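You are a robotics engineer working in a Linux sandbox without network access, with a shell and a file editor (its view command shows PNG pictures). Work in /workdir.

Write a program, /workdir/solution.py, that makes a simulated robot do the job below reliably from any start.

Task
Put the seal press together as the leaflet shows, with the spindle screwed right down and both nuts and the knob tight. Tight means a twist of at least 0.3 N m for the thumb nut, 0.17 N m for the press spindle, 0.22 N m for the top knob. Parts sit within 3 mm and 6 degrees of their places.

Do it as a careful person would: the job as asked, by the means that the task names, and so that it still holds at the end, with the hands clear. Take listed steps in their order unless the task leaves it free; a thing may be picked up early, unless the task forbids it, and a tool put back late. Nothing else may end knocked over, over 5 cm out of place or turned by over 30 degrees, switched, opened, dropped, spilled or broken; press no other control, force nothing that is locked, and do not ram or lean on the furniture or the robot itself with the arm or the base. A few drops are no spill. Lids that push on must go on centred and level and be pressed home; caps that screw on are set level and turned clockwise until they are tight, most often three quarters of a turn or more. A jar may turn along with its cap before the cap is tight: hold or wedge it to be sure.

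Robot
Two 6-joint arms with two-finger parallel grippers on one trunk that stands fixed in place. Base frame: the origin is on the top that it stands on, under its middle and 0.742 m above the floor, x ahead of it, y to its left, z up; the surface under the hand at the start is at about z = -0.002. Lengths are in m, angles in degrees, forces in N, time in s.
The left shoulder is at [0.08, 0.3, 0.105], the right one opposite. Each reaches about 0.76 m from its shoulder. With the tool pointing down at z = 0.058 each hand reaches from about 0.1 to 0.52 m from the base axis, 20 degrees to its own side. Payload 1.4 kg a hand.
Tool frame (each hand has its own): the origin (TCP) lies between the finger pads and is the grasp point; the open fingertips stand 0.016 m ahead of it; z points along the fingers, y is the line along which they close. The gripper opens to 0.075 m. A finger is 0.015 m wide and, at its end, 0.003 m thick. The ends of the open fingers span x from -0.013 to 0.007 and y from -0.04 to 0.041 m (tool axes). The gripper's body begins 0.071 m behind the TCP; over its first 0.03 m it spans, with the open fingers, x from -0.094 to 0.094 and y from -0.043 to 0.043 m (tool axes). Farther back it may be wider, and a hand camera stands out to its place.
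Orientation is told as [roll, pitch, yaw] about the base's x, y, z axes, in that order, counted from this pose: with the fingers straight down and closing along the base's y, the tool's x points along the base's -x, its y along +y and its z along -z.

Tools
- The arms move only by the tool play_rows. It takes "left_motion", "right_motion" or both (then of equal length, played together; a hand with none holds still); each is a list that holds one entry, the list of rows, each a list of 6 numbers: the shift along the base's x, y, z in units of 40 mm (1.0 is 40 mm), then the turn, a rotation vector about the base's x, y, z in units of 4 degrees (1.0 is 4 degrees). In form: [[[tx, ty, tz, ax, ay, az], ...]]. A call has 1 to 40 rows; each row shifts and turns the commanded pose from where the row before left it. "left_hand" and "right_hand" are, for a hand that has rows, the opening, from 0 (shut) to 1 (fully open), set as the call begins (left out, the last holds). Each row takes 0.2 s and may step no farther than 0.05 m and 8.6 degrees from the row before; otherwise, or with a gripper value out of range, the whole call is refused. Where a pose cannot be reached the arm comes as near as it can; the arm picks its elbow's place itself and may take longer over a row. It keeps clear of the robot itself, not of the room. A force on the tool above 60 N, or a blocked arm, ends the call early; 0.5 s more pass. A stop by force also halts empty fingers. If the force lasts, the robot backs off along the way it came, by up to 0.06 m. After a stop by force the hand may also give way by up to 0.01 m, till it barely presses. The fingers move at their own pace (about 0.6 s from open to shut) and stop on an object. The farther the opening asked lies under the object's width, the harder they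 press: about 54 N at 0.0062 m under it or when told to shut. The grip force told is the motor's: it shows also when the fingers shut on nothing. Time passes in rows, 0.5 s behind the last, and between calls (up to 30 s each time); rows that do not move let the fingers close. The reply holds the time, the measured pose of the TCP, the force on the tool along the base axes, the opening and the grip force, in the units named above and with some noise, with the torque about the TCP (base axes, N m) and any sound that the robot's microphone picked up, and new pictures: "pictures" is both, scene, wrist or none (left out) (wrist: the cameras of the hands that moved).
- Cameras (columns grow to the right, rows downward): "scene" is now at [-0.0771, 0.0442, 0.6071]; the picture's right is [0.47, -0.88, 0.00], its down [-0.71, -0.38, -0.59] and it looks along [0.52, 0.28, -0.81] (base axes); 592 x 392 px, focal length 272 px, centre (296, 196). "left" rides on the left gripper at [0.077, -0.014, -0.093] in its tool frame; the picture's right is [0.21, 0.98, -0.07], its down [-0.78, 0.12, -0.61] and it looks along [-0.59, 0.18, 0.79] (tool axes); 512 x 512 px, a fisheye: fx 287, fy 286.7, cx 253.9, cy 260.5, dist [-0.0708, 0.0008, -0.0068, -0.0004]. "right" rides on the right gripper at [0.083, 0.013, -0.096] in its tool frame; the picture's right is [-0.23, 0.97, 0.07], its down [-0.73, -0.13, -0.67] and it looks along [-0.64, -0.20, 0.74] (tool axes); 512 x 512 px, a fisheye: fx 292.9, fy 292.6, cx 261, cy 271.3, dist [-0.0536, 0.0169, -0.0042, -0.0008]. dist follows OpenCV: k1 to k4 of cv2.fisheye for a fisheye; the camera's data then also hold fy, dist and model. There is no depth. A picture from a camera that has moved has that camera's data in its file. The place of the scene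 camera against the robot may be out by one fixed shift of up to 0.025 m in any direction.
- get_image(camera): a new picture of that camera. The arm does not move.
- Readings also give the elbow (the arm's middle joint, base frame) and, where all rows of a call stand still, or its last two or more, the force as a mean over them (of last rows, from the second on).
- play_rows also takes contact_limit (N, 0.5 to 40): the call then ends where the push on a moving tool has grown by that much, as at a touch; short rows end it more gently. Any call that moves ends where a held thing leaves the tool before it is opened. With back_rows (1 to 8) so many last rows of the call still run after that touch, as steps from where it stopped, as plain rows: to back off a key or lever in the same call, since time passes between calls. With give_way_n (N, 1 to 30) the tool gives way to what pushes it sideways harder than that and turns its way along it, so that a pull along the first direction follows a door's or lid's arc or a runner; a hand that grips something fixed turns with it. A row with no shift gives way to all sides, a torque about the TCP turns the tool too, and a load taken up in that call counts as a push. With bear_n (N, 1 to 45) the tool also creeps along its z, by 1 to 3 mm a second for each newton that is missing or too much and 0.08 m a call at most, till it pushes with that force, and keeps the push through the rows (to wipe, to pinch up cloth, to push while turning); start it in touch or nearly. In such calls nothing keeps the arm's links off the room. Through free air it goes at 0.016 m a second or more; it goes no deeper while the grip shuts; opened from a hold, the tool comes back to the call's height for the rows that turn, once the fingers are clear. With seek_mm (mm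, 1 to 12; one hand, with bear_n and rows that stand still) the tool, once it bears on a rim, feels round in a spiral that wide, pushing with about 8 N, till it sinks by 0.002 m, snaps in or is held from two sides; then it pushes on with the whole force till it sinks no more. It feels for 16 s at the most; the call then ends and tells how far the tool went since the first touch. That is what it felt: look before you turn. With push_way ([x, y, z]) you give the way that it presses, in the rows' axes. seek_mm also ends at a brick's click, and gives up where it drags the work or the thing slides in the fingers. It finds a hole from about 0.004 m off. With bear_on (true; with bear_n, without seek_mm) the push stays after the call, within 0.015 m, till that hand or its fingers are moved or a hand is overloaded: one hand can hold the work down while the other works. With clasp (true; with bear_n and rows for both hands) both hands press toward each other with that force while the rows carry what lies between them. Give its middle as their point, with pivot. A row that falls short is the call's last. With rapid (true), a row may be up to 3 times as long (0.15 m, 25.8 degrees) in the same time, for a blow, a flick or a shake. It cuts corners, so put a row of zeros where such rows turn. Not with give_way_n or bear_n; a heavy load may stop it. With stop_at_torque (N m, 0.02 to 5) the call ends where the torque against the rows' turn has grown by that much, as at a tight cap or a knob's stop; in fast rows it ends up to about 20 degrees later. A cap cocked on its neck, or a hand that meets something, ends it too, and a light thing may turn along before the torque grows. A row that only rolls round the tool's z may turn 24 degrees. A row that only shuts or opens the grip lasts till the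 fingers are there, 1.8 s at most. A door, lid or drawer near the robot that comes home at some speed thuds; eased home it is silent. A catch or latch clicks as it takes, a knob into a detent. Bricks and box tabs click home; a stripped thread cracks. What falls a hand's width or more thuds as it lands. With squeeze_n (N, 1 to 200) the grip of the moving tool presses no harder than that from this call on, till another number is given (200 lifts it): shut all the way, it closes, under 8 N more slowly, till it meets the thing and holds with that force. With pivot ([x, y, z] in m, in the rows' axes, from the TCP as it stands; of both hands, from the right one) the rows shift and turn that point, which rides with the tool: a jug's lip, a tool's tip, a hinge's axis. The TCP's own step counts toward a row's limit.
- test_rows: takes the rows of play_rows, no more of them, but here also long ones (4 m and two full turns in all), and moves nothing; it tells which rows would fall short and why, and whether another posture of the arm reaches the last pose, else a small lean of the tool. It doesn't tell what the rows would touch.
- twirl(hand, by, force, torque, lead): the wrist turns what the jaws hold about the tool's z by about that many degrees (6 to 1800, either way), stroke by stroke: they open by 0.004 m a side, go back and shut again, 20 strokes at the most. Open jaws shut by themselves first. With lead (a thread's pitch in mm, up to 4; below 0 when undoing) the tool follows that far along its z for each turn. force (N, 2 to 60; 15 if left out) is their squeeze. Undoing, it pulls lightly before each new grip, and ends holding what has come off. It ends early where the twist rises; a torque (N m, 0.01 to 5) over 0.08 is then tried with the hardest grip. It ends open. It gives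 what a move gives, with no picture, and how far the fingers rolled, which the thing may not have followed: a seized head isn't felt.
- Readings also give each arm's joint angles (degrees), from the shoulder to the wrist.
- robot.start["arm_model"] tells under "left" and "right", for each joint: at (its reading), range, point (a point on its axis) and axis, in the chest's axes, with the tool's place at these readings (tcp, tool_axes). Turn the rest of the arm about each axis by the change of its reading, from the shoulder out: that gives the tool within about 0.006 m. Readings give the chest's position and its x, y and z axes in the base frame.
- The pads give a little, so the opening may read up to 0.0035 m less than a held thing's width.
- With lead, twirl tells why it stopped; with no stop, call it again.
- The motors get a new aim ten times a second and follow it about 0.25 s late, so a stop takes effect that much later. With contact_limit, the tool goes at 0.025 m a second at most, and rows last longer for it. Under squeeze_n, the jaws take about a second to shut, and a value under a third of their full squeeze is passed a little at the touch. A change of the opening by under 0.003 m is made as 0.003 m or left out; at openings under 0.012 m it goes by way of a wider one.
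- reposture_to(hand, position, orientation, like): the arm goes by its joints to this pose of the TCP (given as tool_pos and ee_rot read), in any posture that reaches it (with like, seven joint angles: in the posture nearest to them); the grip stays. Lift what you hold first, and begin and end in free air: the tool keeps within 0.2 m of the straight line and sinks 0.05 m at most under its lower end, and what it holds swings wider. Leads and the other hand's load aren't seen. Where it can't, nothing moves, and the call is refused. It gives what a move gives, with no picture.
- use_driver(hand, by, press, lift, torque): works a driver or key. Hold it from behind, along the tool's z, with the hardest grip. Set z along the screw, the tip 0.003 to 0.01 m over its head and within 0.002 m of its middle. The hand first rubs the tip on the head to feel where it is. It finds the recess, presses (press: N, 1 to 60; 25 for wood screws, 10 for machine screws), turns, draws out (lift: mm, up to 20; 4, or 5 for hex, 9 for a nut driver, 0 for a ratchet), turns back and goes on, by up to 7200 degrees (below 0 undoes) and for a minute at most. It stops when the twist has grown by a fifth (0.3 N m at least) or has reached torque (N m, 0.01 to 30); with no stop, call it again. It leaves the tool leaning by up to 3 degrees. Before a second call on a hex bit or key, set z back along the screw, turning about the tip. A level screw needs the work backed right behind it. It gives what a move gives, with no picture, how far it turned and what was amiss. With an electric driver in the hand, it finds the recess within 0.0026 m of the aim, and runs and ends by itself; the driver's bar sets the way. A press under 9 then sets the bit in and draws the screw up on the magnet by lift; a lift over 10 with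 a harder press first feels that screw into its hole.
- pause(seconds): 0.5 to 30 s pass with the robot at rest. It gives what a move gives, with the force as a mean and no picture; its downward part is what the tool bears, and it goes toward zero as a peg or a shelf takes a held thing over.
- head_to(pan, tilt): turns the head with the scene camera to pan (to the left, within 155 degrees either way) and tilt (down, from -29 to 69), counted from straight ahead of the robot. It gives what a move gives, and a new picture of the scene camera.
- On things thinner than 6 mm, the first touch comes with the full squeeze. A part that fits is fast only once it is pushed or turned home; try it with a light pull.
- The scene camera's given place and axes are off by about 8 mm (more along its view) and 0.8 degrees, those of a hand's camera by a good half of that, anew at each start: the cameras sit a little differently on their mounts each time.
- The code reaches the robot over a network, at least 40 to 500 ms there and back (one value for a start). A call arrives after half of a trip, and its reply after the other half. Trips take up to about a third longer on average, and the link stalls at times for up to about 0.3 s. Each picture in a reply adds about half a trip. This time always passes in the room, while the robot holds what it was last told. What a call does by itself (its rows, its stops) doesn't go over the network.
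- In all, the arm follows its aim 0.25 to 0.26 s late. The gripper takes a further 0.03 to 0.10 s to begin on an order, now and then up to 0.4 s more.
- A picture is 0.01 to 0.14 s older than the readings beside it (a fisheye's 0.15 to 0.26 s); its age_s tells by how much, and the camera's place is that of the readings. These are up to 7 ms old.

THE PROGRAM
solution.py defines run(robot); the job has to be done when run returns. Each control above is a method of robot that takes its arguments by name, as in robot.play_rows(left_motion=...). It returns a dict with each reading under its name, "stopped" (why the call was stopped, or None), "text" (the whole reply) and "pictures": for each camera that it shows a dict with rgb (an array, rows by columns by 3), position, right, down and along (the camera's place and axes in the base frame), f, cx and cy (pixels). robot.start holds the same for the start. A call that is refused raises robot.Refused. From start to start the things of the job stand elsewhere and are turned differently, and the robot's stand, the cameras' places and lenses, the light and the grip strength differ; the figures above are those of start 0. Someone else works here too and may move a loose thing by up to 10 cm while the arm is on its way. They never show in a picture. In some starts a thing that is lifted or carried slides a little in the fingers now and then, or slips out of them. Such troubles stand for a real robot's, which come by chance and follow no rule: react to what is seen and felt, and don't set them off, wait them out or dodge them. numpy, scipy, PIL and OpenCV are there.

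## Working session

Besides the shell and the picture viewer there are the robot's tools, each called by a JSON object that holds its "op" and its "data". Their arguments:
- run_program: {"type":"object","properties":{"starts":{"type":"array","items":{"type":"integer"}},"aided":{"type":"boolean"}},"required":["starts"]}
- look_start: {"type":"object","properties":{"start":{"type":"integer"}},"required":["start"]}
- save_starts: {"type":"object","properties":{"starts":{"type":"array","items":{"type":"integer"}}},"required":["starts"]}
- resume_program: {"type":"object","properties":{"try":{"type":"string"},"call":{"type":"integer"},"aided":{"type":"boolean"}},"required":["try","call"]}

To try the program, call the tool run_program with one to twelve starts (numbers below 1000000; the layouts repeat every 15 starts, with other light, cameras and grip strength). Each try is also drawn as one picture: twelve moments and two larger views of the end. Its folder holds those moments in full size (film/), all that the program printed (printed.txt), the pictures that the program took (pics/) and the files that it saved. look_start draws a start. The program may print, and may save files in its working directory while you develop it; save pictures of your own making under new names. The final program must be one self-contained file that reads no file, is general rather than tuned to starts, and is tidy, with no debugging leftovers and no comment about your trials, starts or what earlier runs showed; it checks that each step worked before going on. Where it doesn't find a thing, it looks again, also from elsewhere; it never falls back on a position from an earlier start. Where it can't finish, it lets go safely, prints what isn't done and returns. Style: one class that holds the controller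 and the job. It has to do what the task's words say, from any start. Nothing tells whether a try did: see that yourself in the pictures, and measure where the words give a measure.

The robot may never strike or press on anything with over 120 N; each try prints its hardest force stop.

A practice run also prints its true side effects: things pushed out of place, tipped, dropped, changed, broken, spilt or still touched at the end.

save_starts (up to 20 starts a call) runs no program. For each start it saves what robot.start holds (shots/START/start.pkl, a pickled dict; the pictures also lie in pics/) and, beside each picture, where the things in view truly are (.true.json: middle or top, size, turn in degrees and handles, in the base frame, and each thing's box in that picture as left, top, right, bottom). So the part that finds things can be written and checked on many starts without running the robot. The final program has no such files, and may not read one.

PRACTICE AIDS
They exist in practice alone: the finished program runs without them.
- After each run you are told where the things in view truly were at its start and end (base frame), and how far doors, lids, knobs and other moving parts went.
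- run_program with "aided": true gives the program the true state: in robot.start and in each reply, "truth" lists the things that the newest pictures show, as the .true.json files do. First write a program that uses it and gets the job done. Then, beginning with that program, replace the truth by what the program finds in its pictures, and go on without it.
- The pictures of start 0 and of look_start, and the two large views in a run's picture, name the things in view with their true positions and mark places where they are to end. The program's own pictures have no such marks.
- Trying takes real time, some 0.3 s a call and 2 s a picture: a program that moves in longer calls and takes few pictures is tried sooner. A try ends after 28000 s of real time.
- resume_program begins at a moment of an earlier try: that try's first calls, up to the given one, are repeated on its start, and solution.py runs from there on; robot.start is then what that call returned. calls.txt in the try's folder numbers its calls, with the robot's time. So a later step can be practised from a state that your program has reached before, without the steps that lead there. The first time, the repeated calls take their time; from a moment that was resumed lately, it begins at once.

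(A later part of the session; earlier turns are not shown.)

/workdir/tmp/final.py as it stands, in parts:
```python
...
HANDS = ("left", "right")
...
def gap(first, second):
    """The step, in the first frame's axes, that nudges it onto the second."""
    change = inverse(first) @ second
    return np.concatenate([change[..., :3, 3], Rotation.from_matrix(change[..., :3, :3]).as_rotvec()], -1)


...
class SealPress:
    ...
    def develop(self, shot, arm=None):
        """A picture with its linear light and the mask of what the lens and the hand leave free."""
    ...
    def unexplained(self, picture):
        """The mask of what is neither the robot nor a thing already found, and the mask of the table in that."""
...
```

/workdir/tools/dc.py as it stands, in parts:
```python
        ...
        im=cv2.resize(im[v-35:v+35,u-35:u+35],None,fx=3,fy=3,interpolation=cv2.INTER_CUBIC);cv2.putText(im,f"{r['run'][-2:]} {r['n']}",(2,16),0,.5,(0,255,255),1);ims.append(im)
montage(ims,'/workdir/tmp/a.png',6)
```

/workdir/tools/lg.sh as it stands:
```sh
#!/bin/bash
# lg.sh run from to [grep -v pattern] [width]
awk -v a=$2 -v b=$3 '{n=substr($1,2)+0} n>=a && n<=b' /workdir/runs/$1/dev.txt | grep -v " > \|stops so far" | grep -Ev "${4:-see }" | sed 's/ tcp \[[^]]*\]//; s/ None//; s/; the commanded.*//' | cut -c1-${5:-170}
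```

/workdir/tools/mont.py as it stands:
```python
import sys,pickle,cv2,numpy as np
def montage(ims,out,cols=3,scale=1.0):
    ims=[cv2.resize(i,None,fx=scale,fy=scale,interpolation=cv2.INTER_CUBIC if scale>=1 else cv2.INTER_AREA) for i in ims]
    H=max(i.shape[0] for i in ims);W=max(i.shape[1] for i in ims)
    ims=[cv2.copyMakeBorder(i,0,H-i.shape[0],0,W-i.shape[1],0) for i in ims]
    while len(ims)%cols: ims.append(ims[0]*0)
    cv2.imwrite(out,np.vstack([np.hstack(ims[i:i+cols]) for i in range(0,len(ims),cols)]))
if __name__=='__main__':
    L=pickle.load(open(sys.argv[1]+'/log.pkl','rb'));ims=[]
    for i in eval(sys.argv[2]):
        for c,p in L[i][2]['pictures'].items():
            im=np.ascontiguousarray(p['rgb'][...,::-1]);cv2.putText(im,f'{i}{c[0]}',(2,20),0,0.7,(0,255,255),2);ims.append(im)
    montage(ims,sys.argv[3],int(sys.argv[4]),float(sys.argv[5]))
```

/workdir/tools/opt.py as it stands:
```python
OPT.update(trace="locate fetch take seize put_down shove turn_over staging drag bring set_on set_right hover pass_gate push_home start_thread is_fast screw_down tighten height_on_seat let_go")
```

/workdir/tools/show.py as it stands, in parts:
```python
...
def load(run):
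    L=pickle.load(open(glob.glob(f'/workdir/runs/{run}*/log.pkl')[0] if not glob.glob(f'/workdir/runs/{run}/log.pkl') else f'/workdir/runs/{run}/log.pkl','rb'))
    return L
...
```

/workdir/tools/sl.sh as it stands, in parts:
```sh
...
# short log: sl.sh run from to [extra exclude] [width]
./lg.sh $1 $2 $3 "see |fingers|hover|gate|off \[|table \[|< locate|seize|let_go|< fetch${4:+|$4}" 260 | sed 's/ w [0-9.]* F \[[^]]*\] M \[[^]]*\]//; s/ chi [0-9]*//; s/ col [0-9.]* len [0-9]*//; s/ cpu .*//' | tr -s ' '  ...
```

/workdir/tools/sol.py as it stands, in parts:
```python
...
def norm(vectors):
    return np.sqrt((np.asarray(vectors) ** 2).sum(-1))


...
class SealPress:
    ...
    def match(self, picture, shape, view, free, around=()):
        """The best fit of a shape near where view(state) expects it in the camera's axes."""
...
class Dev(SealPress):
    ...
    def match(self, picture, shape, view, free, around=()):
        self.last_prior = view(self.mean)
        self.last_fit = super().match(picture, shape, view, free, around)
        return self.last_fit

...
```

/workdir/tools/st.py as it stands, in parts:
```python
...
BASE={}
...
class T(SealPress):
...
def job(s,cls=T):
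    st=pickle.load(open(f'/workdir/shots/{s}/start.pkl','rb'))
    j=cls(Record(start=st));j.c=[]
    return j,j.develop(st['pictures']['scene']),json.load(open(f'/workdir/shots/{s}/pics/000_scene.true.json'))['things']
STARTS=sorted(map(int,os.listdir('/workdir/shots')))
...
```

{"op": "resume_program", "data": {"try": "028_start75", "call": 638, "aided": true}}

```text
start 75: the program ran to its end; ended at 2265 s after 405 calls; force stops 0; side effects: none; picture: runs/034_start75/film.png
truly, at the start (base frame, m): counter die middle [0.233, 0.085, 0.006], turned -48.0 degrees; spring sleeve middle [0.654, 0.193, 0.014], turned -17.0 degrees; spring sleeve middle [0.098, -0.004, 0.014], turned 104.0 degrees; die plate middle [0.244, 0.224, 0.014], turned 58.0 degrees; press bridge middle [0.612, 0.515, 0.008], turned 173.0 degrees; fly arm middle [0.314, -0.038, 0.01], turned -122.0 degrees; thumb nut middle [0.473, 0.364, 0.005], turned 141.0 degrees; thumb nut middle [0.06, 0.137, 0.005], turned 29.0 degrees; press spindle middle [0.186, 0.02, 0.034], turned -139.0 degrees; top knob middle [0.415, 0.289, 0.011], turned 62.0 degrees; spindle block middle [0.186, 0.02, 0.014], turned -150.0 degrees; leaflet middle [0.685, 0.015, 0.139], turned -132.0 degrees
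truly, at the end (base frame, m): spring sleeve middle [0.33, 0.126, 0.034], turned -25.0 degrees; spring sleeve middle [0.412, 0.206, 0.034], turned -175.0 degrees; die plate middle [0.371, 0.165, 0.052], turned 44.0 degrees; press bridge middle [0.371, 0.166, 0.086], turned -136.0 degrees; fly arm middle [0.371, 0.165, 0.128], turned 163.0 degrees; thumb nut middle [0.33, 0.126, 0.1], turned 176.0 degrees; thumb nut middle [0.412, 0.206, 0.1], turned 138.0 degrees; press spindle middle [0.371, 0.166, 0.1], turned -107.0 degrees; top knob middle [0.371, 0.166, 0.138], turned -61.0 degrees; spindle block middle [0.187, 0.018, 0.014], turned -151.0 degrees
Trouble: the left arm stopped in row 4 (left hand): the held thing left the tool; the commanded pose is now the measured one.
Trouble: the fly arm is not where it was.
Trouble: the fly arm is not where it was.
Trouble: the left arm stopped in row 1 (left hand): the held thing left the tool; the commanded pose is now the measured one.
Trouble: the left arm stopped in row 3 (left hand): the held thing left the tool; the commanded pose is now the measured one.
The seal press is put together.
```

```bash
cd /workdir/tools && cat sl.sh; grep -v "see \|fingers" ../runs/034_start75/dev.txt | grep "FOUND\|TROUBLE\|> turn_over\|< turn_over\|< staging\|> drag\|> shove\|< put_down\|> take\|MARK\|not found" | sed 's/w [0-9.]* F \[[^]]*\] M \[[^]]*\]//; s/col [0-9.]* len [0-9]* //' | cut -c1-165 | head -90
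```

```text
#!/bin/bash
# short log: sl.sh run from to [extra exclude] [width]
./lg.sh $1 $2 $3 "see |fingers|hover|gate|off \[|table \[|< locate|seize|let_go|< fetch${4:+|$4}" 260 | sed 's/ w [0-9.]* F \[[^]]*\] M \[[^]]*\]//; s/ chi [0-9]*//; s/ col [0-9.]* len [0-9]*//; s/ cpu .*//' | tr -s ' ' | cut -c1-${5:-135}
[0 1166s] === MARK flyarm cpu 1 wall 0
[16 1197s]   FOUND fly arm True face 150 sc 0.75 chi 1 [359. 235. 62.] err [2. 1.4 1.2] true [0.359 0.232 0.057] yaw -53.0 tilt 141
[18 1220s]   FOUND fly arm True face 150 sc 0.73 chi 1 [359. 235. 61.] err [2.3 1.5 0.7] true [0.359 0.232 0.057] yaw -53.0 tilt 141
[18 1220s]  < staging (left,[-2.1 0. -3.9],[373. 367. 23.3])  tcp [359.2 235.6 150.9] [0.359 0.232 0.057] yaw -53.0 tilt 141
[20 1243s]  > take left fly arm [-2.1 0. -3.9]
[30 1257s] !!! TROUBLE the left arm stopped in row 4 (left hand): the held thing left the tool; the commanded pose is now the measured one @ step>fetch>take>move_by>
[36 1263s] === MARK recovered cpu 44 wall 111
[46 1281s]   not found ['fly arm']
[48 1303s]   not found ['fly arm']
[50 1325s]   FOUND fly arm True face 150 sc 0.92 chi 1 [369. 240. 51.] err [10. 5.4 -9.8] true [0.361 0.233 0.057] yaw -55.0 tilt 141
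[52 1332s]   FOUND fly arm True face 150 sc 0.72 chi 1 [361. 236. 61.] err [1.6 1.5 1.] true [0.361 0.233 0.057] yaw -55.0 tilt 141
[52 1332s]  < staging (left,[-3.1 0. -4.],[373. 417. 23.3])  tcp [370.6 237.4 140.1] [0.361 0.233 0.057] yaw -55.0 tilt 141
[54 1356s]  > take left fly arm [-3.1 0. -4.]
[74 1387s]  < put_down None  tcp [373.5 413. 71.4]
[76 1391s]   FOUND fly arm True face 180 sc 0.88 chi 1 [374. 417. 16.] err [0.4 1.6 1.6] true [0.374 0.415 0.01] yaw 90.0 tilt 180
[76 1391s]  > turn_over fly arm (arr(2 4 4),arr(7 4 4))
[79 1419s] !!! TROUBLE the fly arm is not where it was @ step>fetch>turn_over>reach_for
[85 1426s] === MARK recovered cpu 128 wall 314
[95 1447s]   FOUND fly arm True face 180 sc 0.87 chi 1 [374. 416. 16.] err [0.5 1.5 1.3] true [0.374 0.415 0.01] yaw 90.0 tilt 180
[95 1447s]  < staging (left,[-0. 0. -3.2],[373. 417. 23.2])  tcp [373.7 415.8 104.3] [0.374 0.415 0.01] yaw 90.0 tilt 180
[97 1471s]  > take left fly arm [-0. 0. -3.2]
[118 1500s]  < put_down None  tcp [372. 416. 66.6]
[120 1503s]   FOUND fly arm True face 180 sc 0.77 chi 0 [372. 416. 16.] err [0.1 1.3 1.3] true [0.372 0.415 0.01] yaw 29.0 tilt 180
[120 1503s]  > turn_over fly arm (arr(2 4 4),arr(7 4 4))
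[150 1566s]  < turn_over None  tcp [307.7 379.5 45.1] [0.279 0.362 0.01] yaw 29.0 tilt 180
[152 1569s]   FOUND fly arm True face 180 sc 0.86 chi 1 [280. 363. 15.] err [0.8 1. 0.5] true [0.279 0.362 0.01] yaw 29.0 tilt 180
[154 1594s]   not found ['fly arm']
[156 1618s]   not found ['fly arm']
[158 1639s]   FOUND fly arm True face 180 sc 0.87 chi 0 [280. 362. 15.] err [1. 0.3 0.9] true [0.279 0.362 0.01] yaw 29.0 tilt 180
[160 1645s]   FOUND fly arm True face 180 sc 0.81 chi 0 [280. 362. 16.] err [0.9 0.5 1.2] true [0.279 0.362 0.01] yaw 29.0 tilt 180
[160 1645s]  < staging (left,[-0. 0. -3.2],[373. 391.9 23.2])  tcp [281. 362.1 104.8] [0.279 0.362 0.01] yaw 29.0 tilt 180
[162 1671s]  > take left fly arm [-0. 0. -3.2]
[165 1676s] !!! TROUBLE the fly arm is not where it was @ step>fetch>take>seize>reach_for
[165 1676s] === MARK recovered cpu 263 wall 629
[175 1696s]   FOUND fly arm True face 180 sc 0.78 chi 9 [195. 338. 14.]
[177 1720s]   not found ['fly arm']
[179 1745s]   FOUND fly arm True face 180 sc 0.81 chi 1 [195. 338. 15.]
[181 1767s]   FOUND fly arm True face 180 sc 0.83 chi 0 [195. 338. 16.]
[181 1767s]  < staging (left,[2.1 -0. -3.9],[348. 466.8 23.1])  tcp [193.6 336.3 106.2]
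[183 1792s]  > take left fly arm [2.1 -0. -3.9]
[204 1820s]  < put_down None  tcp [347.1 470.2 70.8]
[206 1824s]   FOUND fly arm True face 180 sc 0.87 chi 2 [348. 468. 16.] err [-0.6 0.8 1.5] true [0.349 0.467 0.01] yaw -31.0 tilt 180
[206 1824s]  > turn_over fly arm (arr(2 4 4),arr(7 4 4))
[217 1864s] !!! TROUBLE the left arm stopped in row 1 (left hand): the held thing left the tool; the commanded pose is now the measured one @ step>fetch>turn_over>gl
[223 1871s] === MARK recovered cpu 371 wall 865
[233 1890s]   FOUND fly arm True face 180 sc 0.82 chi 1 [352. 469. 16.] err [0.2 1.2 1.3] true [0.352 0.468 0.01] yaw -30.0 tilt 180
[233 1890s]  > turn_over fly arm (arr(2 4 4),arr(7 4 4))
[259 1951s] !!! TROUBLE the left arm stopped in row 3 (left hand): the held thing left the tool; the commanded pose is now the measured one @ step>fetch>turn_over>gl
[259 1951s] === MARK recovered cpu 396 wall 954
[269 1970s]   FOUND fly arm True face 0 sc 0.88 chi 1 [417. 446. 7.] err [-0.6 0.8 1.7] true [0.418 0.445 0.01] yaw 137.0 tilt 0
[271 1994s]   FOUND fly arm True face 0 sc 0.91 chi 2 [418. 446. 7.] err [0.2 0.9 1.7] true [0.418 0.445 0.01] yaw 137.0 tilt 0
[271 1994s]  > take left fly arm [1. -0. 16.3]
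[309 2058s] === MARK knob cpu 435 wall 1088
[311 2063s]   FOUND knob True face 0 sc 0.83 chi 0 [415. 290. 15.] err [0.1 1.1 0.5] true [0.415 0.289 0.011] yaw 62.0 tilt 0
[311 2063s]  > take left knob [-1.4 2.7 25.]
[405 2265s] === MARK end cpu 444 wall 1342
```

```bash
cd /workdir/tools && cat > fm.py <<'E'
# fm.py glob : peak forces per run, with the step; peak twist per screwed part
from sol import *
import re
for d in sorted(glob.glob('/workdir/runs/'+sys.argv[1])):
    L=pickle.load(open(d+'/log.pkl','rb'));T=open(d+'/dev.txt').read().split('\n')
    marks=[(int(m[1]),m[2]) for l in T if (m:=re.match(r'\[(\d+) \d+s\] === MARK (\w+)',l)) and m[2]!='recovered']
    fn=[(int(m[1]),m[2]) for l in T if (m:=re.match(r'\[(\d+) \d+s\] +> (\w+)',l))]
    F=np.array([max(norm(r['left_force']),norm(r['right_force'])) for _,_,r in L]);M=np.array([max(r['left_ft_torque'][2],r['right_ft_torque'][2]) for _,_,r in L])
    out=[];tw=[]
    for (a,n),(b,_) in zip(marks,marks[1:]):
        if b<=a:continue
        i=a+1+F[a+1:b+1].argmax()
        if F[i]>float(os.environ.get('F',24)):out.append(f"{n}:{F[i]:.0f}@{i}:{[f for c,f in fn if c<i][-1]}")
        if n in('nut','spindle','knob'):tw.append(f"{M[a+1:b+1].max():.2f}")
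    print(d.split('/')[-1],' '.join(tw),'|',' '.join(out))
E
python3 fm.py '028*'
```

```text
028_start66  | 
028_start67 0.83 0.73 0.65 0.69 | 
028_start68 0.84 0.81 0.80 0.69 | 
028_start69 0.91 0.87 0.80 0.75 | 
028_start70 0.92 0.60 0.69 0.68 | nut:30@321:let_go
028_start71 0.80 0.88 0.93 0.66 | 
028_start72 0.69 0.74 1.18 0.72 | 
028_start73 0.82 0.79 0.86 0.70 | 
028_start74 0.80 0.81 0.79 0.61 | 
028_start75 0.88 0.83 1.41 | 
028_start76 0.85 0.85 0.83 0.72 | nut:24@263:is_fast
028_start77 0.76 0.85 0.82 0.70 | 
```

```bash
cd /workdir/tools && cat > ex.py <<'E'
from st import *
from mont import montage
rows=[];ims={}
for s in [s for s in STARTS if s>=1000]:
    st=pickle.load(open(f'/workdir/shots/{s}/start.pkl','rb'));j=T(Record(start=st))
    cam='left' if BASE[s%15][0][1]>0 else 'right'
    p=j.develop(st['pictures'][cam],j.arms[HANDS.index(cam)]);m=j.unexplained(p)[1]>0
    im=p['rgb'].astype(np.float32);g=np.median(im[m],0);y=im.mean(2)
    noise=np.median(np.abs(y-cv2.GaussianBlur(y,(0,0),1.5))[m])
    a=cv2.GaussianBlur(y,(0,0),.6);b=cv2.GaussianBlur(y,(0,0),2.5);G=lambda a:np.hypot(*np.gradient(a));e=(G(b)>np.percentile(G(b),98))
    sharp=np.percentile(G(a)[e]/G(b)[e],90)
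    sat=(im[m].max(1)>250).mean()
    mount=gap(np.eye(4),j.arms[HANDS.index(cam)].lens)
    rows.append([s,g.mean(),np.log(g[0]/g[1]),np.log(g[1]/g[2]),noise,sharp,p['f'],*j.arms[HANDS.index(cam)].lens[:3,2][:2]*[1,1 if cam=='left' else -1]]);ims[s]=p['rgb']
A=np.array(rows);Zs=(A[:,1:]-A[:,1:].mean(0))/A[:,1:].std(0)
names='bright rg gb noise sharp f lookx looky'.split()
for i,n in enumerate(names):
    o=np.argsort(Zs[:,i]);print(n,'mean %.2f'%A[:,i+1].mean(),'low',[(int(A[k,0]),float(A[k,i+1].round(2))) for k in o[:3]],'high',[(int(A[k,0]),float(A[k,i+1].round(2))) for k in o[-3:]])
o=np.argsort(-(Zs**2).sum(1))[:18];print([(int(A[k,0]),int(A[k,0])%15) for k in o])
out=[]
for k in o:
    im=cv2.resize(ims[int(A[k,0])][...,::-1],(200,200),interpolation=cv2.INTER_AREA);cv2.putText(im,str(int(A[k,0])),(2,16),0,.5,(0,255,255),1);out.append(im)
montage(out,'/workdir/tmp/a.png',6)
E
python3 ex.py
```

```text
bright mean 131.78 low [(1063, 86.67), (1033, 88.67), (1083, 90.67)] high [(1100, 173.33), (1044, 197.33), (1057, 214.67)]
rg mean 0.15 low [(1002, 0.02), (1086, 0.03), (1049, 0.03)] high [(1071, 0.3), (1052, 0.3), (1061, 0.34)]
gb mean 0.28 low [(1047, 0.06), (1102, 0.08), (1005, 0.1)] high [(1081, 0.47), (1026, 0.48), (1040, 0.57)]
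noise mean 0.95 low [(1002, 0.52), (1021, 0.54), (1102, 0.54)] high [(1033, 1.65), (1031, 1.66), (1105, 1.83)]
sharp mean 2.78 low [(1044, 2.1), (1034, 2.14), (1007, 2.2)] high [(1050, 3.31), (1105, 3.38), (1093, 3.43)]
f mean 286.02 low [(1052, 257.4), (1002, 262.7), (1029, 265.2)] high [(1072, 302.4), (1014, 303.5), (1005, 304.3)]
lookx mean -0.64 low [(1094, -0.71), (1008, -0.71), (1095, -0.7)] high [(1052, -0.58), (1046, -0.57), (1013, -0.57)]
looky mean 0.13 low [(1065, 0.06), (1016, 0.06), (1096, 0.06)] high [(1088, 0.2), (1075, 0.2), (1038, 0.21)]
[(1052, 2), (1057, 7), (1044, 9), (1105, 10), (1002, 12), (1035, 0), (1063, 13), (1000, 10), (1061, 11), (1031, 11), (1040, 5), (1078, 13), (1033, 13), (1013, 8), (1029, 9), (1026, 6), (1034, 14), (1060, 10)]
```

View /workdir/tmp/a.png

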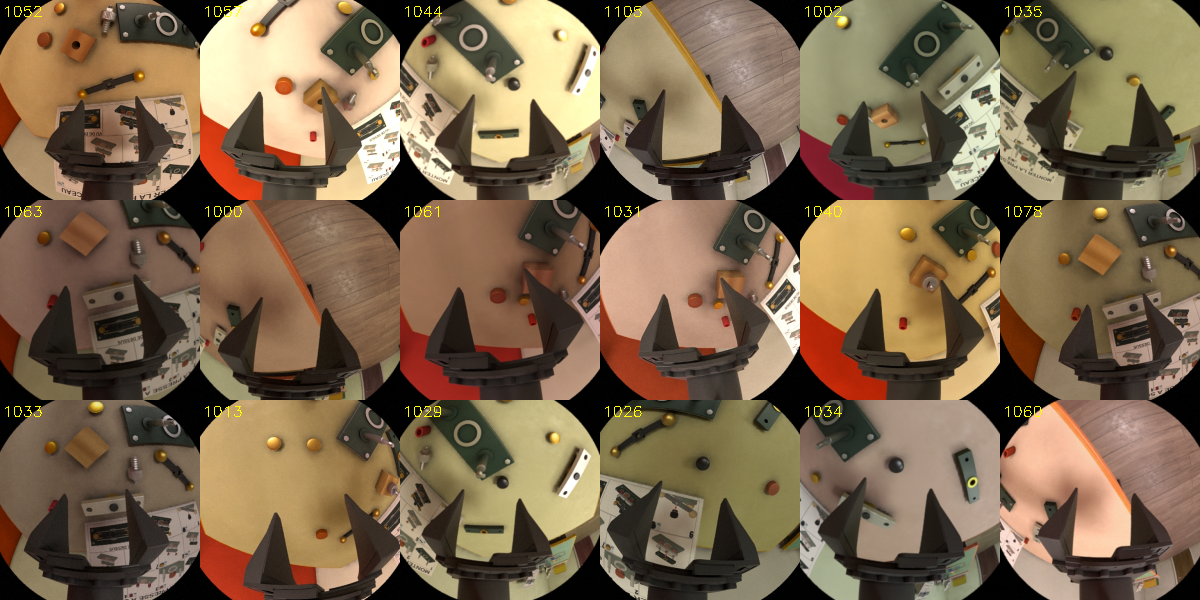

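{"op": "run_program", "data": {"starts": [66,1052,1057,1044,1105,1002,1063,1061,1040,1035,1013,1026], "aided": true}}

```text
start 66: the program ran to its end; ended at 1146 s after 619 calls; force stops 0; side effects: none; picture: runs/035_start66/film.png
truly, at the start (base frame, m): counter die middle [0.391, 0.502, 0.002], turned -108.0 degrees; spring sleeve middle [0.128, 0.117, 0.009], turned 46.0 degrees; spring sleeve middle [0.246, -0.142, 0.009], turned 171.0 degrees; die plate middle [0.119, 0.528, 0.009], turned 140.0 degrees; press bridge middle [0.198, 0.405, 0.004], turned 167.0 degrees; fly arm middle [0.37, 0.152, 0.006], turned 125.0 degrees; thumb nut middle [0.132, -0.017, 0.001], turned -54.0 degrees; thumb nut middle [0.246, 0.011, 0.001], turned 98.0 degrees; press spindle middle [0.325, -0.035, 0.03], turned -30.0 degrees; top knob middle [0.396, 0.306, 0.006], turned 93.0 degrees; leaflet middle [0.599, 0.12, 0.135], turned -88.0 degrees; spindle block middle [0.325, -0.035, 0.01], turned -55.0 degrees
truly, at the end (base frame, m): counter die middle [0.263, 0.192, 0.017], turned -156.0 degrees; spring sleeve middle [0.263, 0.251, 0.03], turned -126.0 degrees; die plate middle [0.263, 0.192, 0.049], turned -91.0 degrees; press bridge middle [0.263, 0.192, 0.084], turned 90.0 degrees; fly arm middle [0.263, 0.192, 0.127], turned -165.0 degrees; thumb nut middle [0.263, 0.251, 0.098], turned 102.0 degrees; thumb nut middle [0.262, 0.133, 0.098], turned -144.0 degrees; press spindle middle [0.263, 0.192, 0.099], turned -75.0 degrees; top knob middle [0.263, 0.192, 0.137], turned -163.0 degrees; spindle block middle [0.328, -0.038, 0.01], turned -55.0 degrees
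Trouble: the sleeve is not in the fingers.
The seal press is put together.

start 1052: the program ran to its end; ended at 1277 s after 698 calls; force stops 0; side effects: none; picture: runs/035_start1052/film.png
truly, at the start (base frame, m): counter die middle [0.285, -0.45, 0.0], turned -60.0 degrees; spring sleeve middle [0.129, 0.124, 0.008], turned 12.0 degrees; spring sleeve middle [0.202, -0.15, 0.008], turned 24.0 degrees; die plate middle [0.205, 0.199, 0.008], turned -66.0 degrees; press bridge middle [0.407, 0.152, 0.002], turned 68.0 degrees; fly arm middle [0.435, -0.304, 0.004], turned -74.0 degrees; thumb nut middle [0.182, -0.206, -0.001], turned -84.0 degrees; thumb nut middle [0.217, -0.393, -0.001], turned -99.0 degrees; press spindle middle [0.274, -0.291, 0.006], turned 162.0 degrees; top knob middle [0.329, -0.026, 0.005], turned 150.0 degrees; spindle block middle [0.322, -0.36, 0.008], turned -39.0 degrees; leaflet middle [0.59, -0.272, 0.126], turned -86.0 degrees
truly, at the end (base frame, m): counter die middle [0.28, -0.163, 0.016], turned -4.0 degrees; spring sleeve middle [0.28, -0.103, 0.029], turned -3.0 degrees; spring sleeve middle [0.281, -0.223, 0.029], turned -68.0 degrees; die plate middle [0.281, -0.163, 0.049], turned -89.0 degrees; press bridge middle [0.281, -0.163, 0.084], turned 91.0 degrees; fly arm middle [0.28, -0.162, 0.128], turned 23.0 degrees; thumb nut middle [0.281, -0.223, 0.098], turned 49.0 degrees; thumb nut middle [0.281, -0.102, 0.098], turned 174.0 degrees; press spindle middle [0.281, -0.163, 0.099], turned -66.0 degrees; top knob middle [0.281, -0.163, 0.138], turned 150.0 degrees; spindle block middle [0.332, -0.36, 0.008], turned -45.0 degrees; leaflet middle [0.59, -0.272, 0.126], turned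 -86.0 degrees
Trouble: the plate is not where it was.
The seal press is put together.

start 1057: the program ran to its end; ended at 1407 s after 729 calls; force stops 0; side effects: none; picture: runs/035_start1057/film.png
truly, at the start (base frame, m): counter die middle [0.469, -0.339, 0.007], turned -168.0 degrees; spring sleeve middle [0.114, -0.125, 0.015], turned 160.0 degrees; spring sleeve middle [0.714, -0.287, 0.015], turned -159.0 degrees; die plate middle [0.148, 0.004, 0.015], turned -56.0 degrees; press bridge middle [0.224, 0.128, 0.009], turned -61.0 degrees; fly arm middle [0.27, -0.292, 0.011], turned -52.0 degrees; thumb nut middle [0.295, -0.194, 0.006], turned -138.0 degrees; thumb nut middle [0.449, -0.117, 0.006], turned 138.0 degrees; press spindle middle [0.536, -0.175, 0.014], turned -16.0 degrees; top knob middle [0.324, -0.031, 0.012], turned 123.0 degrees; spindle block middle [0.505, -0.255, 0.016], turned -47.0 degrees; leaflet middle [0.62, 0.058, 0.126], turned -46.0 degrees
truly, at the end (base frame, m): counter die middle [0.338, -0.14, 0.023], turned -90.0 degrees; spring sleeve middle [0.386, -0.182, 0.038], turned 114.0 degrees; spring sleeve middle [0.292, -0.098, 0.038], turned -145.0 degrees; die plate middle [0.339, -0.14, 0.058], turned 137.0 degrees; press bridge middle [0.338, -0.14, 0.095], turned 137.0 degrees; fly arm middle [0.338, -0.139, 0.141], turned 24.0 degrees; thumb nut middle [0.385, -0.183, 0.11], turned -105.0 degrees; thumb nut middle [0.292, -0.098, 0.11], turned -133.0 degrees; press spindle middle [0.338, -0.14, 0.111], turned -66.0 degrees; top knob middle [0.338, -0.14, 0.152], turned 79.0 degrees; spindle block middle [0.505, -0.255, 0.016], turned -47.0 degrees
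The seal press is put together.

start 1044: the program ran to its end; ended at 1385 s after 740 calls; force stops 0; side effects: none; picture: runs/035_start1044/film.png
truly, at the start (base frame, m): counter die middle [0.137, 0.217, 0.001], turned -115.0 degrees; spring sleeve middle [0.322, 0.116, 0.009], turned -2.0 degrees; spring sleeve middle [0.178, -0.019, 0.009], turned 123.0 degrees; die plate middle [0.363, 0.521, 0.009], turned -5.0 degrees; press bridge middle [0.672, 0.302, 0.003], turned 101.0 degrees; fly arm middle [0.181, 0.356, 0.006], turned -49.0 degrees; thumb nut middle [0.297, 0.418, 0.0], turned 141.0 degrees; thumb nut middle [0.128, 0.07, 0.0], turned -145.0 degrees; press spindle middle [0.395, 0.113, 0.008], turned 157.0 degrees; top knob middle [0.439, 0.325, 0.006], turned 68.0 degrees; leaflet middle [0.537, 0.022, 0.115], turned -137.0 degrees; spindle block middle [0.209, 0.074, 0.01], turned -145.0 degrees
truly, at the end (base frame, m): counter die middle [0.331, 0.231, 0.017], turned 131.0 degrees; spring sleeve middle [0.287, 0.188, 0.032], turned -37.0 degrees; die plate middle [0.331, 0.231, 0.052], turned 43.0 degrees; press bridge middle [0.333, 0.231, 0.088], turned -137.0 degrees; fly arm middle [0.333, 0.231, 0.135], turned -42.0 degrees; thumb nut middle [0.286, 0.188, 0.104], turned 27.0 degrees; thumb nut middle [0.378, 0.274, 0.104], turned -119.0 degrees; press spindle middle [0.333, 0.231, 0.105], turned -42.0 degrees; top knob middle [0.333, 0.231, 0.145], turned -139.0 degrees; spindle block middle [0.209, 0.074, 0.01], turned -145.0 degrees
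Trouble: the die is not where it was.
The seal press is put together.

start 1105: the program ran to its end; ended at 1285 s after 735 calls; force stops 1, the hardest at 71 N; side effects: none; picture: runs/035_start1105/film.png
truly, at the start (base frame, m): counter die middle [0.096, 0.003, 0.005], turned -123.0 degrees; spring sleeve middle [0.167, 0.353, 0.013], turned -7.0 degrees; spring sleeve middle [0.654, 0.269, 0.013], turned 40.0 degrees; die plate middle [0.517, 0.397, 0.013], turned 158.0 degrees; press bridge middle [0.4, 0.494, 0.007], turned -173.0 degrees; fly arm middle [0.205, -0.097, 0.009], turned 61.0 degrees; thumb nut middle [0.17, 0.127, 0.004], turned 145.0 degrees; thumb nut middle [0.091, 0.115, 0.004], turned -99.0 degrees; press spindle middle [0.316, 0.027, 0.034], turned -170.0 degrees; top knob middle [0.255, 0.252, 0.01], turned 85.0 degrees; spindle block middle [0.316, 0.027, 0.013], turned -156.0 degrees; leaflet middle [0.596, 0.014, 0.139], turned -135.0 degrees
truly, at the end (base frame, m): counter die middle [0.317, 0.211, 0.021], turned -112.0 degrees; spring sleeve middle [0.273, 0.167, 0.035], turned -82.0 degrees; die plate middle [0.317, 0.211, 0.055], turned -135.0 degrees; press bridge middle [0.318, 0.211, 0.091], turned -135.0 degrees; fly arm middle [0.318, 0.211, 0.136], turned -127.0 degrees; thumb nut middle [0.273, 0.167, 0.106], turned -88.0 degrees; thumb nut middle [0.361, 0.254, 0.106], turned 65.0 degrees; press spindle middle [0.318, 0.211, 0.106], turned 53.0 degrees; top knob middle [0.318, 0.211, 0.147], turned -132.0 degrees; spindle block middle [0.317, 0.026, 0.013], turned -156.0 degrees
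Trouble: the sleeve is not where it was.
Trouble: the left arm stopped in row 4 (left hand): the force on the tool passed its limit at 71 N (the readings are from after the stop); the commanded pose is now the measured one.
The seal press is put together.

start 1002: the program ran to its end; ended at 1428 s after 781 calls; force stops 0; side effects: none; picture: runs/035_start1002/film.png
truly, at the start (base frame, m): counter die middle [0.521, -0.504, 0.005], turned 30.0 degrees; spring sleeve middle [0.174, 0.084, 0.013], turned -28.0 degrees; die plate middle [0.448, -0.115, 0.013], turned -54.0 degrees; press bridge middle [0.165, -0.096, 0.007], turned -152.0 degrees; fly arm middle [0.738, -0.32, 0.01], turned -104.0 degrees; thumb nut middle [0.258, -0.364, 0.004], turned 70.0 degrees; thumb nut middle [0.07, 0.048, 0.004], turned -2.0 degrees; press spindle middle [0.51, -0.4, 0.011], turned -82.0 degrees; top knob middle [0.256, 0.004, 0.01], turned 149.0 degrees; spindle block middle [0.533, -0.35, 0.014], turned -73.0 degrees; leaflet middle [0.587, -0.007, 0.133], turned -54.0 degrees
truly, at the end (base frame, m): counter die middle [0.354, -0.21, 0.021], turned 83.0 degrees; spring sleeve middle [0.316, -0.163, 0.035], turned -171.0 degrees; spring sleeve middle [0.393, -0.258, 0.035], turned -96.0 degrees; die plate middle [0.354, -0.21, 0.055], turned -51.0 degrees; press bridge middle [0.354, -0.21, 0.09], turned 129.0 degrees; fly arm middle [0.355, -0.21, 0.135], turned -178.0 degrees; thumb nut middle [0.394, -0.257, 0.105], turned -11.0 degrees; thumb nut middle [0.316, -0.163, 0.105], turned -135.0 degrees; press spindle middle [0.354, -0.21, 0.105], turned 91.0 degrees; top knob middle [0.354, -0.21, 0.145], turned 157.0 degrees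; spindle block middle [0.533, -0.35, 0.014], turned -73.0 degrees
Trouble: the nut is not where it was.
Trouble: the right arm stopped in row 4 (right hand): the held thing left the tool; the commanded pose is now the measured one.
Trouble: the right arm stopped in row 5 (right hand): the held thing left the tool; the commanded pose is now the measured one.
Trouble: the right arm stopped in row 7 (right hand): the held thing left the tool; the commanded pose is now the measured one.
The seal press is put together.

start 1063: the program ran to its end; ended at 1872 s after 894 calls; force stops 0; side effects: none; picture: runs/035_start1063/film.png
truly, at the start (base frame, m): counter die middle [0.11, 0.085, 0.006], turned -139.0 degrees; spring sleeve middle [0.07, -0.089, 0.014], turned 166.0 degrees; spring sleeve middle [0.486, -0.433, 0.014], turned 65.0 degrees; die plate middle [0.497, -0.27, 0.014], turned -88.0 degrees; press bridge middle [0.316, 0.217, 0.008], turned -145.0 degrees; fly arm middle [0.421, -0.078, 0.011], turned 57.0 degrees; thumb nut middle [0.262, -0.279, 0.005], turned -168.0 degrees; thumb nut middle [0.33, -0.388, 0.005], turned -103.0 degrees; press spindle middle [0.411, -0.215, 0.013], turned 3.0 degrees; top knob middle [0.204, -0.08, 0.011], turned -142.0 degrees; spindle block middle [0.348, -0.308, 0.015], turned 36.0 degrees; leaflet middle [0.654, -0.142, 0.133], turned -85.0 degrees
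truly, at the end (base frame, m): counter die middle [0.298, -0.117, 0.022], turned 163.0 degrees; spring sleeve middle [0.303, -0.18, 0.036], turned 169.0 degrees; spring sleeve middle [0.291, -0.056, 0.036], turned 128.0 degrees; die plate middle [0.297, -0.118, 0.056], turned -85.0 degrees; press bridge middle [0.298, -0.117, 0.092], turned -85.0 degrees; fly arm middle [0.421, -0.078, 0.011], turned 57.0 degrees; thumb nut middle [0.303, -0.179, 0.107], turned -30.0 degrees; thumb nut middle [0.292, -0.056, 0.107], turned 70.0 degrees; press spindle middle [0.298, -0.117, 0.108], turned 84.0 degrees; top knob middle [0.204, -0.08, 0.011], turned -142.0 degrees; spindle block middle [0.348, -0.308, 0.015], turned 36.0 degrees
Trouble: the spindle is not where it was.
Trouble: the spindle is not where it was.
Trouble: the spindle is not where it was.
Trouble: the spindle is not where it was.
Trouble: the spindle is not where it was.
Trouble: the spindle is not where it was.
Trouble: the spindle is not where it was.
Trouble: the spindle is not where it was.
Trouble: the spindle is not where it was.
Trouble: the spindle is not where it was.
Trouble: the spindle is not where it was.
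Trouble: the spindle is not where it was.
Stopped: the spindle could not be fitted. Not fitted: spindle, fly arm, knob

start 1061: the program ran to its end; ended at 1371 s after 721 calls; force stops 0; side effects: none; picture: runs/035_start1061/film.png
truly, at the start (base frame, m): counter die middle [0.524, -0.326, 0.009], turned 15.0 degrees; spring sleeve middle [0.133, -0.016, 0.017], turned 29.0 degrees; spring sleeve middle [0.669, -0.254, 0.017], turned 30.0 degrees; die plate middle [0.308, 0.097, 0.017], turned 152.0 degrees; press bridge middle [0.115, -0.135, 0.011], turned 148.0 degrees; fly arm middle [0.468, -0.057, 0.014], turned 168.0 degrees; thumb nut middle [0.192, 0.053, 0.008], turned 45.0 degrees; thumb nut middle [0.571, -0.267, 0.008], turned -21.0 degrees; press spindle middle [0.596, -0.141, 0.016], turned 15.0 degrees; top knob middle [0.246, 0.244, 0.014], turned -96.0 degrees; spindle block middle [0.494, -0.224, 0.018], turned -17.0 degrees; leaflet middle [0.553, 0.114, 0.134], turned -42.0 degrees
truly, at the end (base frame, m): counter die middle [0.338, -0.132, 0.026], turned 50.0 degrees; spring sleeve middle [0.387, -0.176, 0.04], turned -24.0 degrees; spring sleeve middle [0.288, -0.092, 0.04], turned 55.0 degrees; die plate middle [0.338, -0.134, 0.061], turned 140.0 degrees; press bridge middle [0.338, -0.133, 0.099], turned -41.0 degrees; fly arm middle [0.339, -0.134, 0.146], turned 165.0 degrees; thumb nut middle [0.387, -0.175, 0.114], turned 4.0 degrees; thumb nut middle [0.289, -0.091, 0.114], turned 61.0 degrees; press spindle middle [0.338, -0.133, 0.115], turned 75.0 degrees; top knob middle [0.338, -0.133, 0.157], turned -55.0 degrees; spindle block middle [0.494, -0.224, 0.018], turned -17.0 degrees
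Trouble: the knob is not where it was.
The seal press is put together.

start 1040: the program ran to its end; ended at 1256 s after 649 calls; force stops 0; side effects: none; picture: runs/035_start1040/film.png
truly, at the start (base frame, m): counter die middle [0.387, -0.062, 0.003], turned 96.0 degrees; spring sleeve middle [0.611, -0.351, 0.011], turned 87.0 degrees; spring sleeve middle [0.348, 0.103, 0.011], turned 4.0 degrees; die plate middle [0.212, -0.172, 0.011], turned -55.0 degrees; press bridge middle [0.235, 0.207, 0.005], turned 44.0 degrees; fly arm middle [0.516, -0.134, 0.008], turned -43.0 degrees; thumb nut middle [0.408, -0.155, 0.002], turned -49.0 degrees; thumb nut middle [0.353, -0.292, 0.002], turned -6.0 degrees; press spindle middle [0.446, -0.263, 0.033], turned 62.0 degrees; top knob middle [0.239, 0.016, 0.008], turned 142.0 degrees; spindle block middle [0.446, -0.263, 0.012], turned -39.0 degrees; leaflet middle [0.54, 0.13, 0.121], turned -52.0 degrees
truly, at the end (base frame, m): counter die middle [0.31, -0.131, 0.019], turned 95.0 degrees; spring sleeve middle [0.273, -0.082, 0.033], turned 162.0 degrees; spring sleeve middle [0.349, -0.179, 0.033], turned -136.0 degrees; die plate middle [0.311, -0.13, 0.053], turned 128.0 degrees; press bridge middle [0.31, -0.13, 0.088], turned -51.0 degrees; fly arm middle [0.31, -0.13, 0.133], turned 33.0 degrees; thumb nut middle [0.349, -0.178, 0.103], turned -106.0 degrees; thumb nut middle [0.272, -0.083, 0.103], turned -8.0 degrees; press spindle middle [0.31, -0.13, 0.104], turned -58.0 degrees; top knob middle [0.31, -0.13, 0.144], turned 108.0 degrees; spindle block middle [0.447, -0.264, 0.012], turned -39.0 degrees
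Trouble: the right arm met something.
Trouble: the right arm met something.
The seal press is put together.

start 1035: the program ran to its end; ended at 1363 s after 698 calls; force stops 0; side effects: none; picture: runs/035_start1035/film.png
truly, at the start (base frame, m): counter die middle [0.233, 0.085, 0.006], turned -48.0 degrees; spring sleeve middle [0.654, 0.193, 0.014], turned -17.0 degrees; spring sleeve middle [0.098, -0.004, 0.014], turned 104.0 degrees; die plate middle [0.244, 0.224, 0.014], turned 58.0 degrees; press bridge middle [0.612, 0.515, 0.008], turned 173.0 degrees; fly arm middle [0.314, -0.038, 0.01], turned -122.0 degrees; thumb nut middle [0.473, 0.364, 0.005], turned 141.0 degrees; thumb nut middle [0.06, 0.137, 0.005], turned 29.0 degrees; press spindle middle [0.186, 0.02, 0.034], turned -139.0 degrees; top knob middle [0.415, 0.289, 0.011], turned 62.0 degrees; spindle block middle [0.186, 0.02, 0.014], turned -150.0 degrees; leaflet middle [0.685, 0.015, 0.139], turned -132.0 degrees
truly, at the end (base frame, m): counter die middle [0.371, 0.166, 0.021], turned -43.0 degrees; spring sleeve middle [0.329, 0.125, 0.034], turned -56.0 degrees; spring sleeve middle [0.412, 0.206, 0.034], turned -177.0 degrees; die plate middle [0.37, 0.166, 0.052], turned 44.0 degrees; press bridge middle [0.371, 0.165, 0.086], turned -136.0 degrees; fly arm middle [0.371, 0.166, 0.128], turned -13.0 degrees; thumb nut middle [0.33, 0.126, 0.1], turned 171.0 degrees; thumb nut middle [0.412, 0.206, 0.1], turned 123.0 degrees; press spindle middle [0.371, 0.165, 0.1], turned -102.0 degrees; top knob middle [0.371, 0.165, 0.138], turned -71.0 degrees; spindle block middle [0.187, 0.019, 0.014], turned -151.0 degrees
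Trouble: the bridge is not where it was.
The seal press is put together.

start 1013: the program ran to its end; ended at 1394 s after 660 calls; force stops 0; side effects: none; picture: runs/035_start1013/film.png
truly, at the start (base frame, m): counter die middle [0.62, -0.306, -0.001], turned 92.0 degrees; spring sleeve middle [0.172, -0.124, 0.007], turned -172.0 degrees; spring sleeve middle [0.237, 0.183, 0.007], turned -78.0 degrees; die plate middle [0.255, 0.071, 0.007], turned 94.0 degrees; press bridge middle [0.412, -0.039, 0.001], turned 21.0 degrees; fly arm middle [0.64, -0.176, 0.003], turned 127.0 degrees; thumb nut middle [0.36, -0.267, -0.002], turned 170.0 degrees; thumb nut middle [0.333, -0.333, -0.002], turned 118.0 degrees; press spindle middle [0.487, -0.093, 0.027], turned 66.0 degrees; top knob middle [0.252, -0.24, 0.004], turned 144.0 degrees; spindle block middle [0.487, -0.093, 0.007], turned -25.0 degrees; leaflet middle [0.581, 0.097, 0.123], turned -42.0 degrees
truly, at the end (base frame, m): counter die middle [0.315, -0.12, 0.014], turned 124.0 degrees; spring sleeve middle [0.356, -0.16, 0.027], turned 96.0 degrees; spring sleeve middle [0.274, -0.081, 0.027], turned -111.0 degrees; die plate middle [0.315, -0.121, 0.045], turned -45.0 degrees; press bridge middle [0.315, -0.12, 0.079], turned -45.0 degrees; fly arm middle [0.315, -0.12, 0.121], turned -113.0 degrees; thumb nut middle [0.356, -0.161, 0.093], turned 136.0 degrees; thumb nut middle [0.274, -0.08, 0.093], turned 116.0 degrees; press spindle middle [0.315, -0.12, 0.093], turned 157.0 degrees; top knob middle [0.315, -0.12, 0.131], turned -163.0 degrees
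The seal press is put together.

start 1026: the program ran to its end; ended at 1228 s after 639 calls; force stops 0; side effects: none; picture: runs/035_start1026/film.png
truly, at the start (base frame, m): counter die middle [0.391, 0.502, 0.002], turned -108.0 degrees; spring sleeve middle [0.128, 0.117, 0.009], turned 46.0 degrees; spring sleeve middle [0.246, -0.142, 0.009], turned 171.0 degrees; die plate middle [0.119, 0.528, 0.009], turned 140.0 degrees; press bridge middle [0.198, 0.405, 0.004], turned 167.0 degrees; fly arm middle [0.37, 0.152, 0.006], turned 125.0 degrees; thumb nut middle [0.132, -0.017, 0.001], turned -54.0 degrees; thumb nut middle [0.246, 0.011, 0.001], turned 98.0 degrees; press spindle middle [0.325, -0.035, 0.03], turned -30.0 degrees; top knob middle [0.396, 0.306, 0.006], turned 93.0 degrees; leaflet middle [0.599, 0.12, 0.135], turned -88.0 degrees; spindle block middle [0.325, -0.035, 0.01], turned -55.0 degrees
truly, at the end (base frame, m): counter die middle [0.262, 0.192, 0.017], turned -150.0 degrees; spring sleeve middle [0.262, 0.25, 0.03], turned 122.0 degrees; die plate middle [0.262, 0.191, 0.049], turned -91.0 degrees; press bridge middle [0.263, 0.192, 0.084], turned 90.0 degrees; fly arm middle [0.263, 0.192, 0.127], turned 165.0 degrees; thumb nut middle [0.263, 0.251, 0.098], turned 107.0 degrees; thumb nut middle [0.262, 0.133, 0.098], turned -147.0 degrees; press spindle middle [0.263, 0.192, 0.099], turned 164.0 degrees; top knob middle [0.263, 0.192, 0.137], turned -158.0 degrees; spindle block middle [0.327, -0.037, 0.01], turned -54.0 degrees
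The seal press is put together.
```

```bash
cd /workdir/tools && python3 fm.py '035*'; cat vl.sh; grep -n "TROUBLE\|MARK spindle" ../runs/035_start1063/dev.txt | head -3 | cut -c1-200;  grep "TROUBLE" ../runs/035_start{1105,1040}/dev.txt | sed 's/(the readings.*one//' | cut -c1-250
```

```text
035_start1002 0.85 0.83 0.91 0.74 | 
035_start1013 0.66 0.73 0.85 0.71 | 
035_start1026 0.55 0.55 0.62 0.68 | 
035_start1035 0.84 0.77 0.73 0.76 | 
035_start1040 0.76 0.84 1.24 0.69 | 
035_start1044 0.80 0.85 0.83 0.76 | 
035_start1052 0.61 0.59 0.66 0.66 | 
035_start1057 0.55 0.52 0.69 0.76 | 
035_start1061 0.71 0.71 0.66 0.56 | 
035_start1063 0.63 0.59 0.67 | 
035_start1105 0.54 0.54 0.67 0.77 | 
035_start66 0.90 0.85 1.29 0.65 | 
#!/bin/bash
# log with sightings: vl.sh run from to "kinds regex" [width]
./lg.sh $1 $2 $3 "see cand|not found|MARK" 280 | awk -v k="see ($4)" '!/ see / || $0~k' | sed 's/ w [0-9.]* F/ F/; s/ M \[[^]]*\]//; s/ sh [0-9.]* len/ L/; s/ d 0\.[0-9]*//; s/ true.*//' | tr -s ' ' | cut -c1-${5:-140}
560:[453 781s] === MARK spindle cpu 72 wall 947
612:[464 810s] !!! TROUBLE the spindle is not where it was @ step>fetch>take>seize>reach_for
663:[483 846s] !!! TROUBLE the spindle is not where it was @ step>fetch>take>seize>reach_for
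../runs/035_start1105/dev.txt:[55 102s] !!! TROUBLE the sleeve is not where it was @ step>fetch>take>seize>reach_for
../runs/035_start1105/dev.txt:[624 1046s] !!! TROUBLE the left arm stopped in row 4 (left hand): the force on the tool passed its limit at 71 N  @ step>fetch>locate>view>travel>glide
../runs/035_start1040/dev.txt:[238 374s] !!! TROUBLE the right arm met something @ step>fetch>take>seize>reach_for>close_in>glide
../runs/035_start1040/dev.txt:[255 397s] !!! TROUBLE the right arm met something @ step>fetch>take>seize>reach_for>close_in>glide
```

```bash
cd /workdir/tools && ./vl.sh 035_start1063 453 505 "spindle" 150 | head -50; python3 show.py 035_start1063 "[457,459,461,464]" 0.8 - 3 1
```

```text
[453 781s] < height_on_seat -0.0005 F [2.9 3.4 2.2] [0.292 -0.056 0.107] yaw 70.0 tilt 0
[453 781s] k 0.9954 table [-0.42] base [301.11 -119.65 -1.12] 95.24
[453 781s] right off [0.05 -0.22 0.14 2.23 0.41 1.15] shift [14.31 -4.04 -1. ] give [0.04 0.08 0.52 0.02] play [-0.04 -0.02 -0.06 -0.08 -0. 0.01] moun
[453 781s] < height_on_seat F [2.9 3.4 2.2] [0.411 -0.215 0.013] yaw 3.0 tilt 90
[455 785s] see spindle no sc 0.42 L 318 chi -1 [-0.1 0.4 0.2 -0.2 0.4 0.3] err [3.7 -1.1 0.1]
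[457 791s] FOUND spindle True face 90 sc 0.55 col 0.32 len 249 chi 2 [422. -215. 15.] err [3.1 -1. 1.6]
[459 798s] FOUND spindle True face 90 sc 0.63 col 0.53 len 304 chi 0 [422. -216. 15.] err [3.1 -1.3 2.1]
[459 798s] < locate F [0.2 -0.3 0.6] [0.411 -0.215 0.013] yaw 3.0 tilt 90
[459 798s] < staging (right,[-5. -0. 41.4],[405.7 -209.4 15.3]) F [0.2 -0.3 0.6] [0.411 -0.215 0.013] yaw 3.0 tilt 90
[461 806s] see spindle OK sc 0.43 L 314 chi 1 [2.2 0.2 0.4 -0.2 0.1 0.9] err [3.1 -1.1 1.4]
[464 810s] see spindle no sc 0.39 L 416 chi -1 [1.7 0.1 -0.8 -0.5 0.5 -0.1] err [3.1 -1.1 1.4]
[464 810s] !!! TROUBLE the spindle is not where it was @ step>fetch>take>seize>reach_for
[470 816s] < height_on_seat F [2.5 -0.2 1.0] [0.411 -0.215 0.013] yaw 3.0 tilt 90
[472 818s] see spindle no sc 0.46 L 320 chi -1 [0.8 0.1 0. -0.1 0.2 0.] err [3.1 -1.1 1.4]
[474 824s] FOUND spindle True face 90 sc 0.56 col 0.43 len 254 chi 2 [424. -220. 15.] err [5.8 -5.8 2.]
[476 831s] FOUND spindle True face 90 sc 0.64 col 0.52 len 294 chi 1 [422. -216. 14.] err [3.2 -1.3 1.4]
[476 831s] < locate F [-4.9 -2.4 -1.7] [0.411 -0.215 0.013] yaw 3.0 tilt 90
[476 831s] < staging (right,[-5. -0. 41.4],[405.7 -209.4 15.3]) F [-4.9 -2.4 -1.7] [0.411 -0.215 0.013] yaw 3.0 tilt 90
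[478 839s] see spindle OK sc 0.49 L 312 chi 1 [2. 0.5 0.8 -0.1 1. 0.6] err [3.3 -0.9 0.5]
[481 843s] see spindle OK sc 0.42 L 418 chi 1 [-0.5 -0.6 -1.6 -1. 0.4 0.] err [2.2 -1.1 0.5]
[483 846s] see spindle no sc 0.40 L 431 chi -1 [-1.2 0.6 -0.9 0.3 0.2 0.] err [2.2 -1.1 0.5]
[483 846s] !!! TROUBLE the spindle is not where it was @ step>fetch>take>seize>reach_for
[488 851s] < height_on_seat F [-1.4 -0.8 -1.6] [0.411 -0.215 0.013] yaw 3.0 tilt 90
[490 854s] see spindle no sc 0.46 L 314 chi -1 [0.7 0.4 1.5 0.7 0.2 0.1] err [2.2 -1.1 0.5]
[492 860s] FOUND spindle True face 90 sc 0.53 col 0.42 len 252 chi 2 [425. -220. 15.] err [6. -5.7 1.7]
[494 867s] FOUND spindle True face 90 sc 0.60 col 0.52 len 296 chi 2 [422. -215. 14.] err [3.4 -0.8 1.2]
[494 867s] < locate F [-4.4 -1.7 -0.4] [0.411 -0.215 0.013] yaw 3.0 tilt 90
[494 867s] < staging (right,[-5. 0. 41.4],[405.8 -209.5 15.2]) F [-4.4 -1.7 -0.4] [0.411 -0.215 0.013] yaw 3.0 tilt 90
[496 876s] see spindle OK sc 0.49 L 308 chi 2 [1.8 -0.1 0.6 0. 2. 1.8] err [3.3 -0.8 0.9]
[499 880s] see spindle no sc 0.34 L 421 chi -1 [-2.2 -0.1 -2.2 -0.3 0.2 -0.] err [3.3 -0.8 0.9]
[499 880s] !!! TROUBLE the spindle is not where it was @ step>fetch>take>seize>reach_for
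[505 886s] < height_on_seat F [-4.2 -1.0 -1.4] [0.411 -0.215 0.013] yaw 3.0 tilt 90
```

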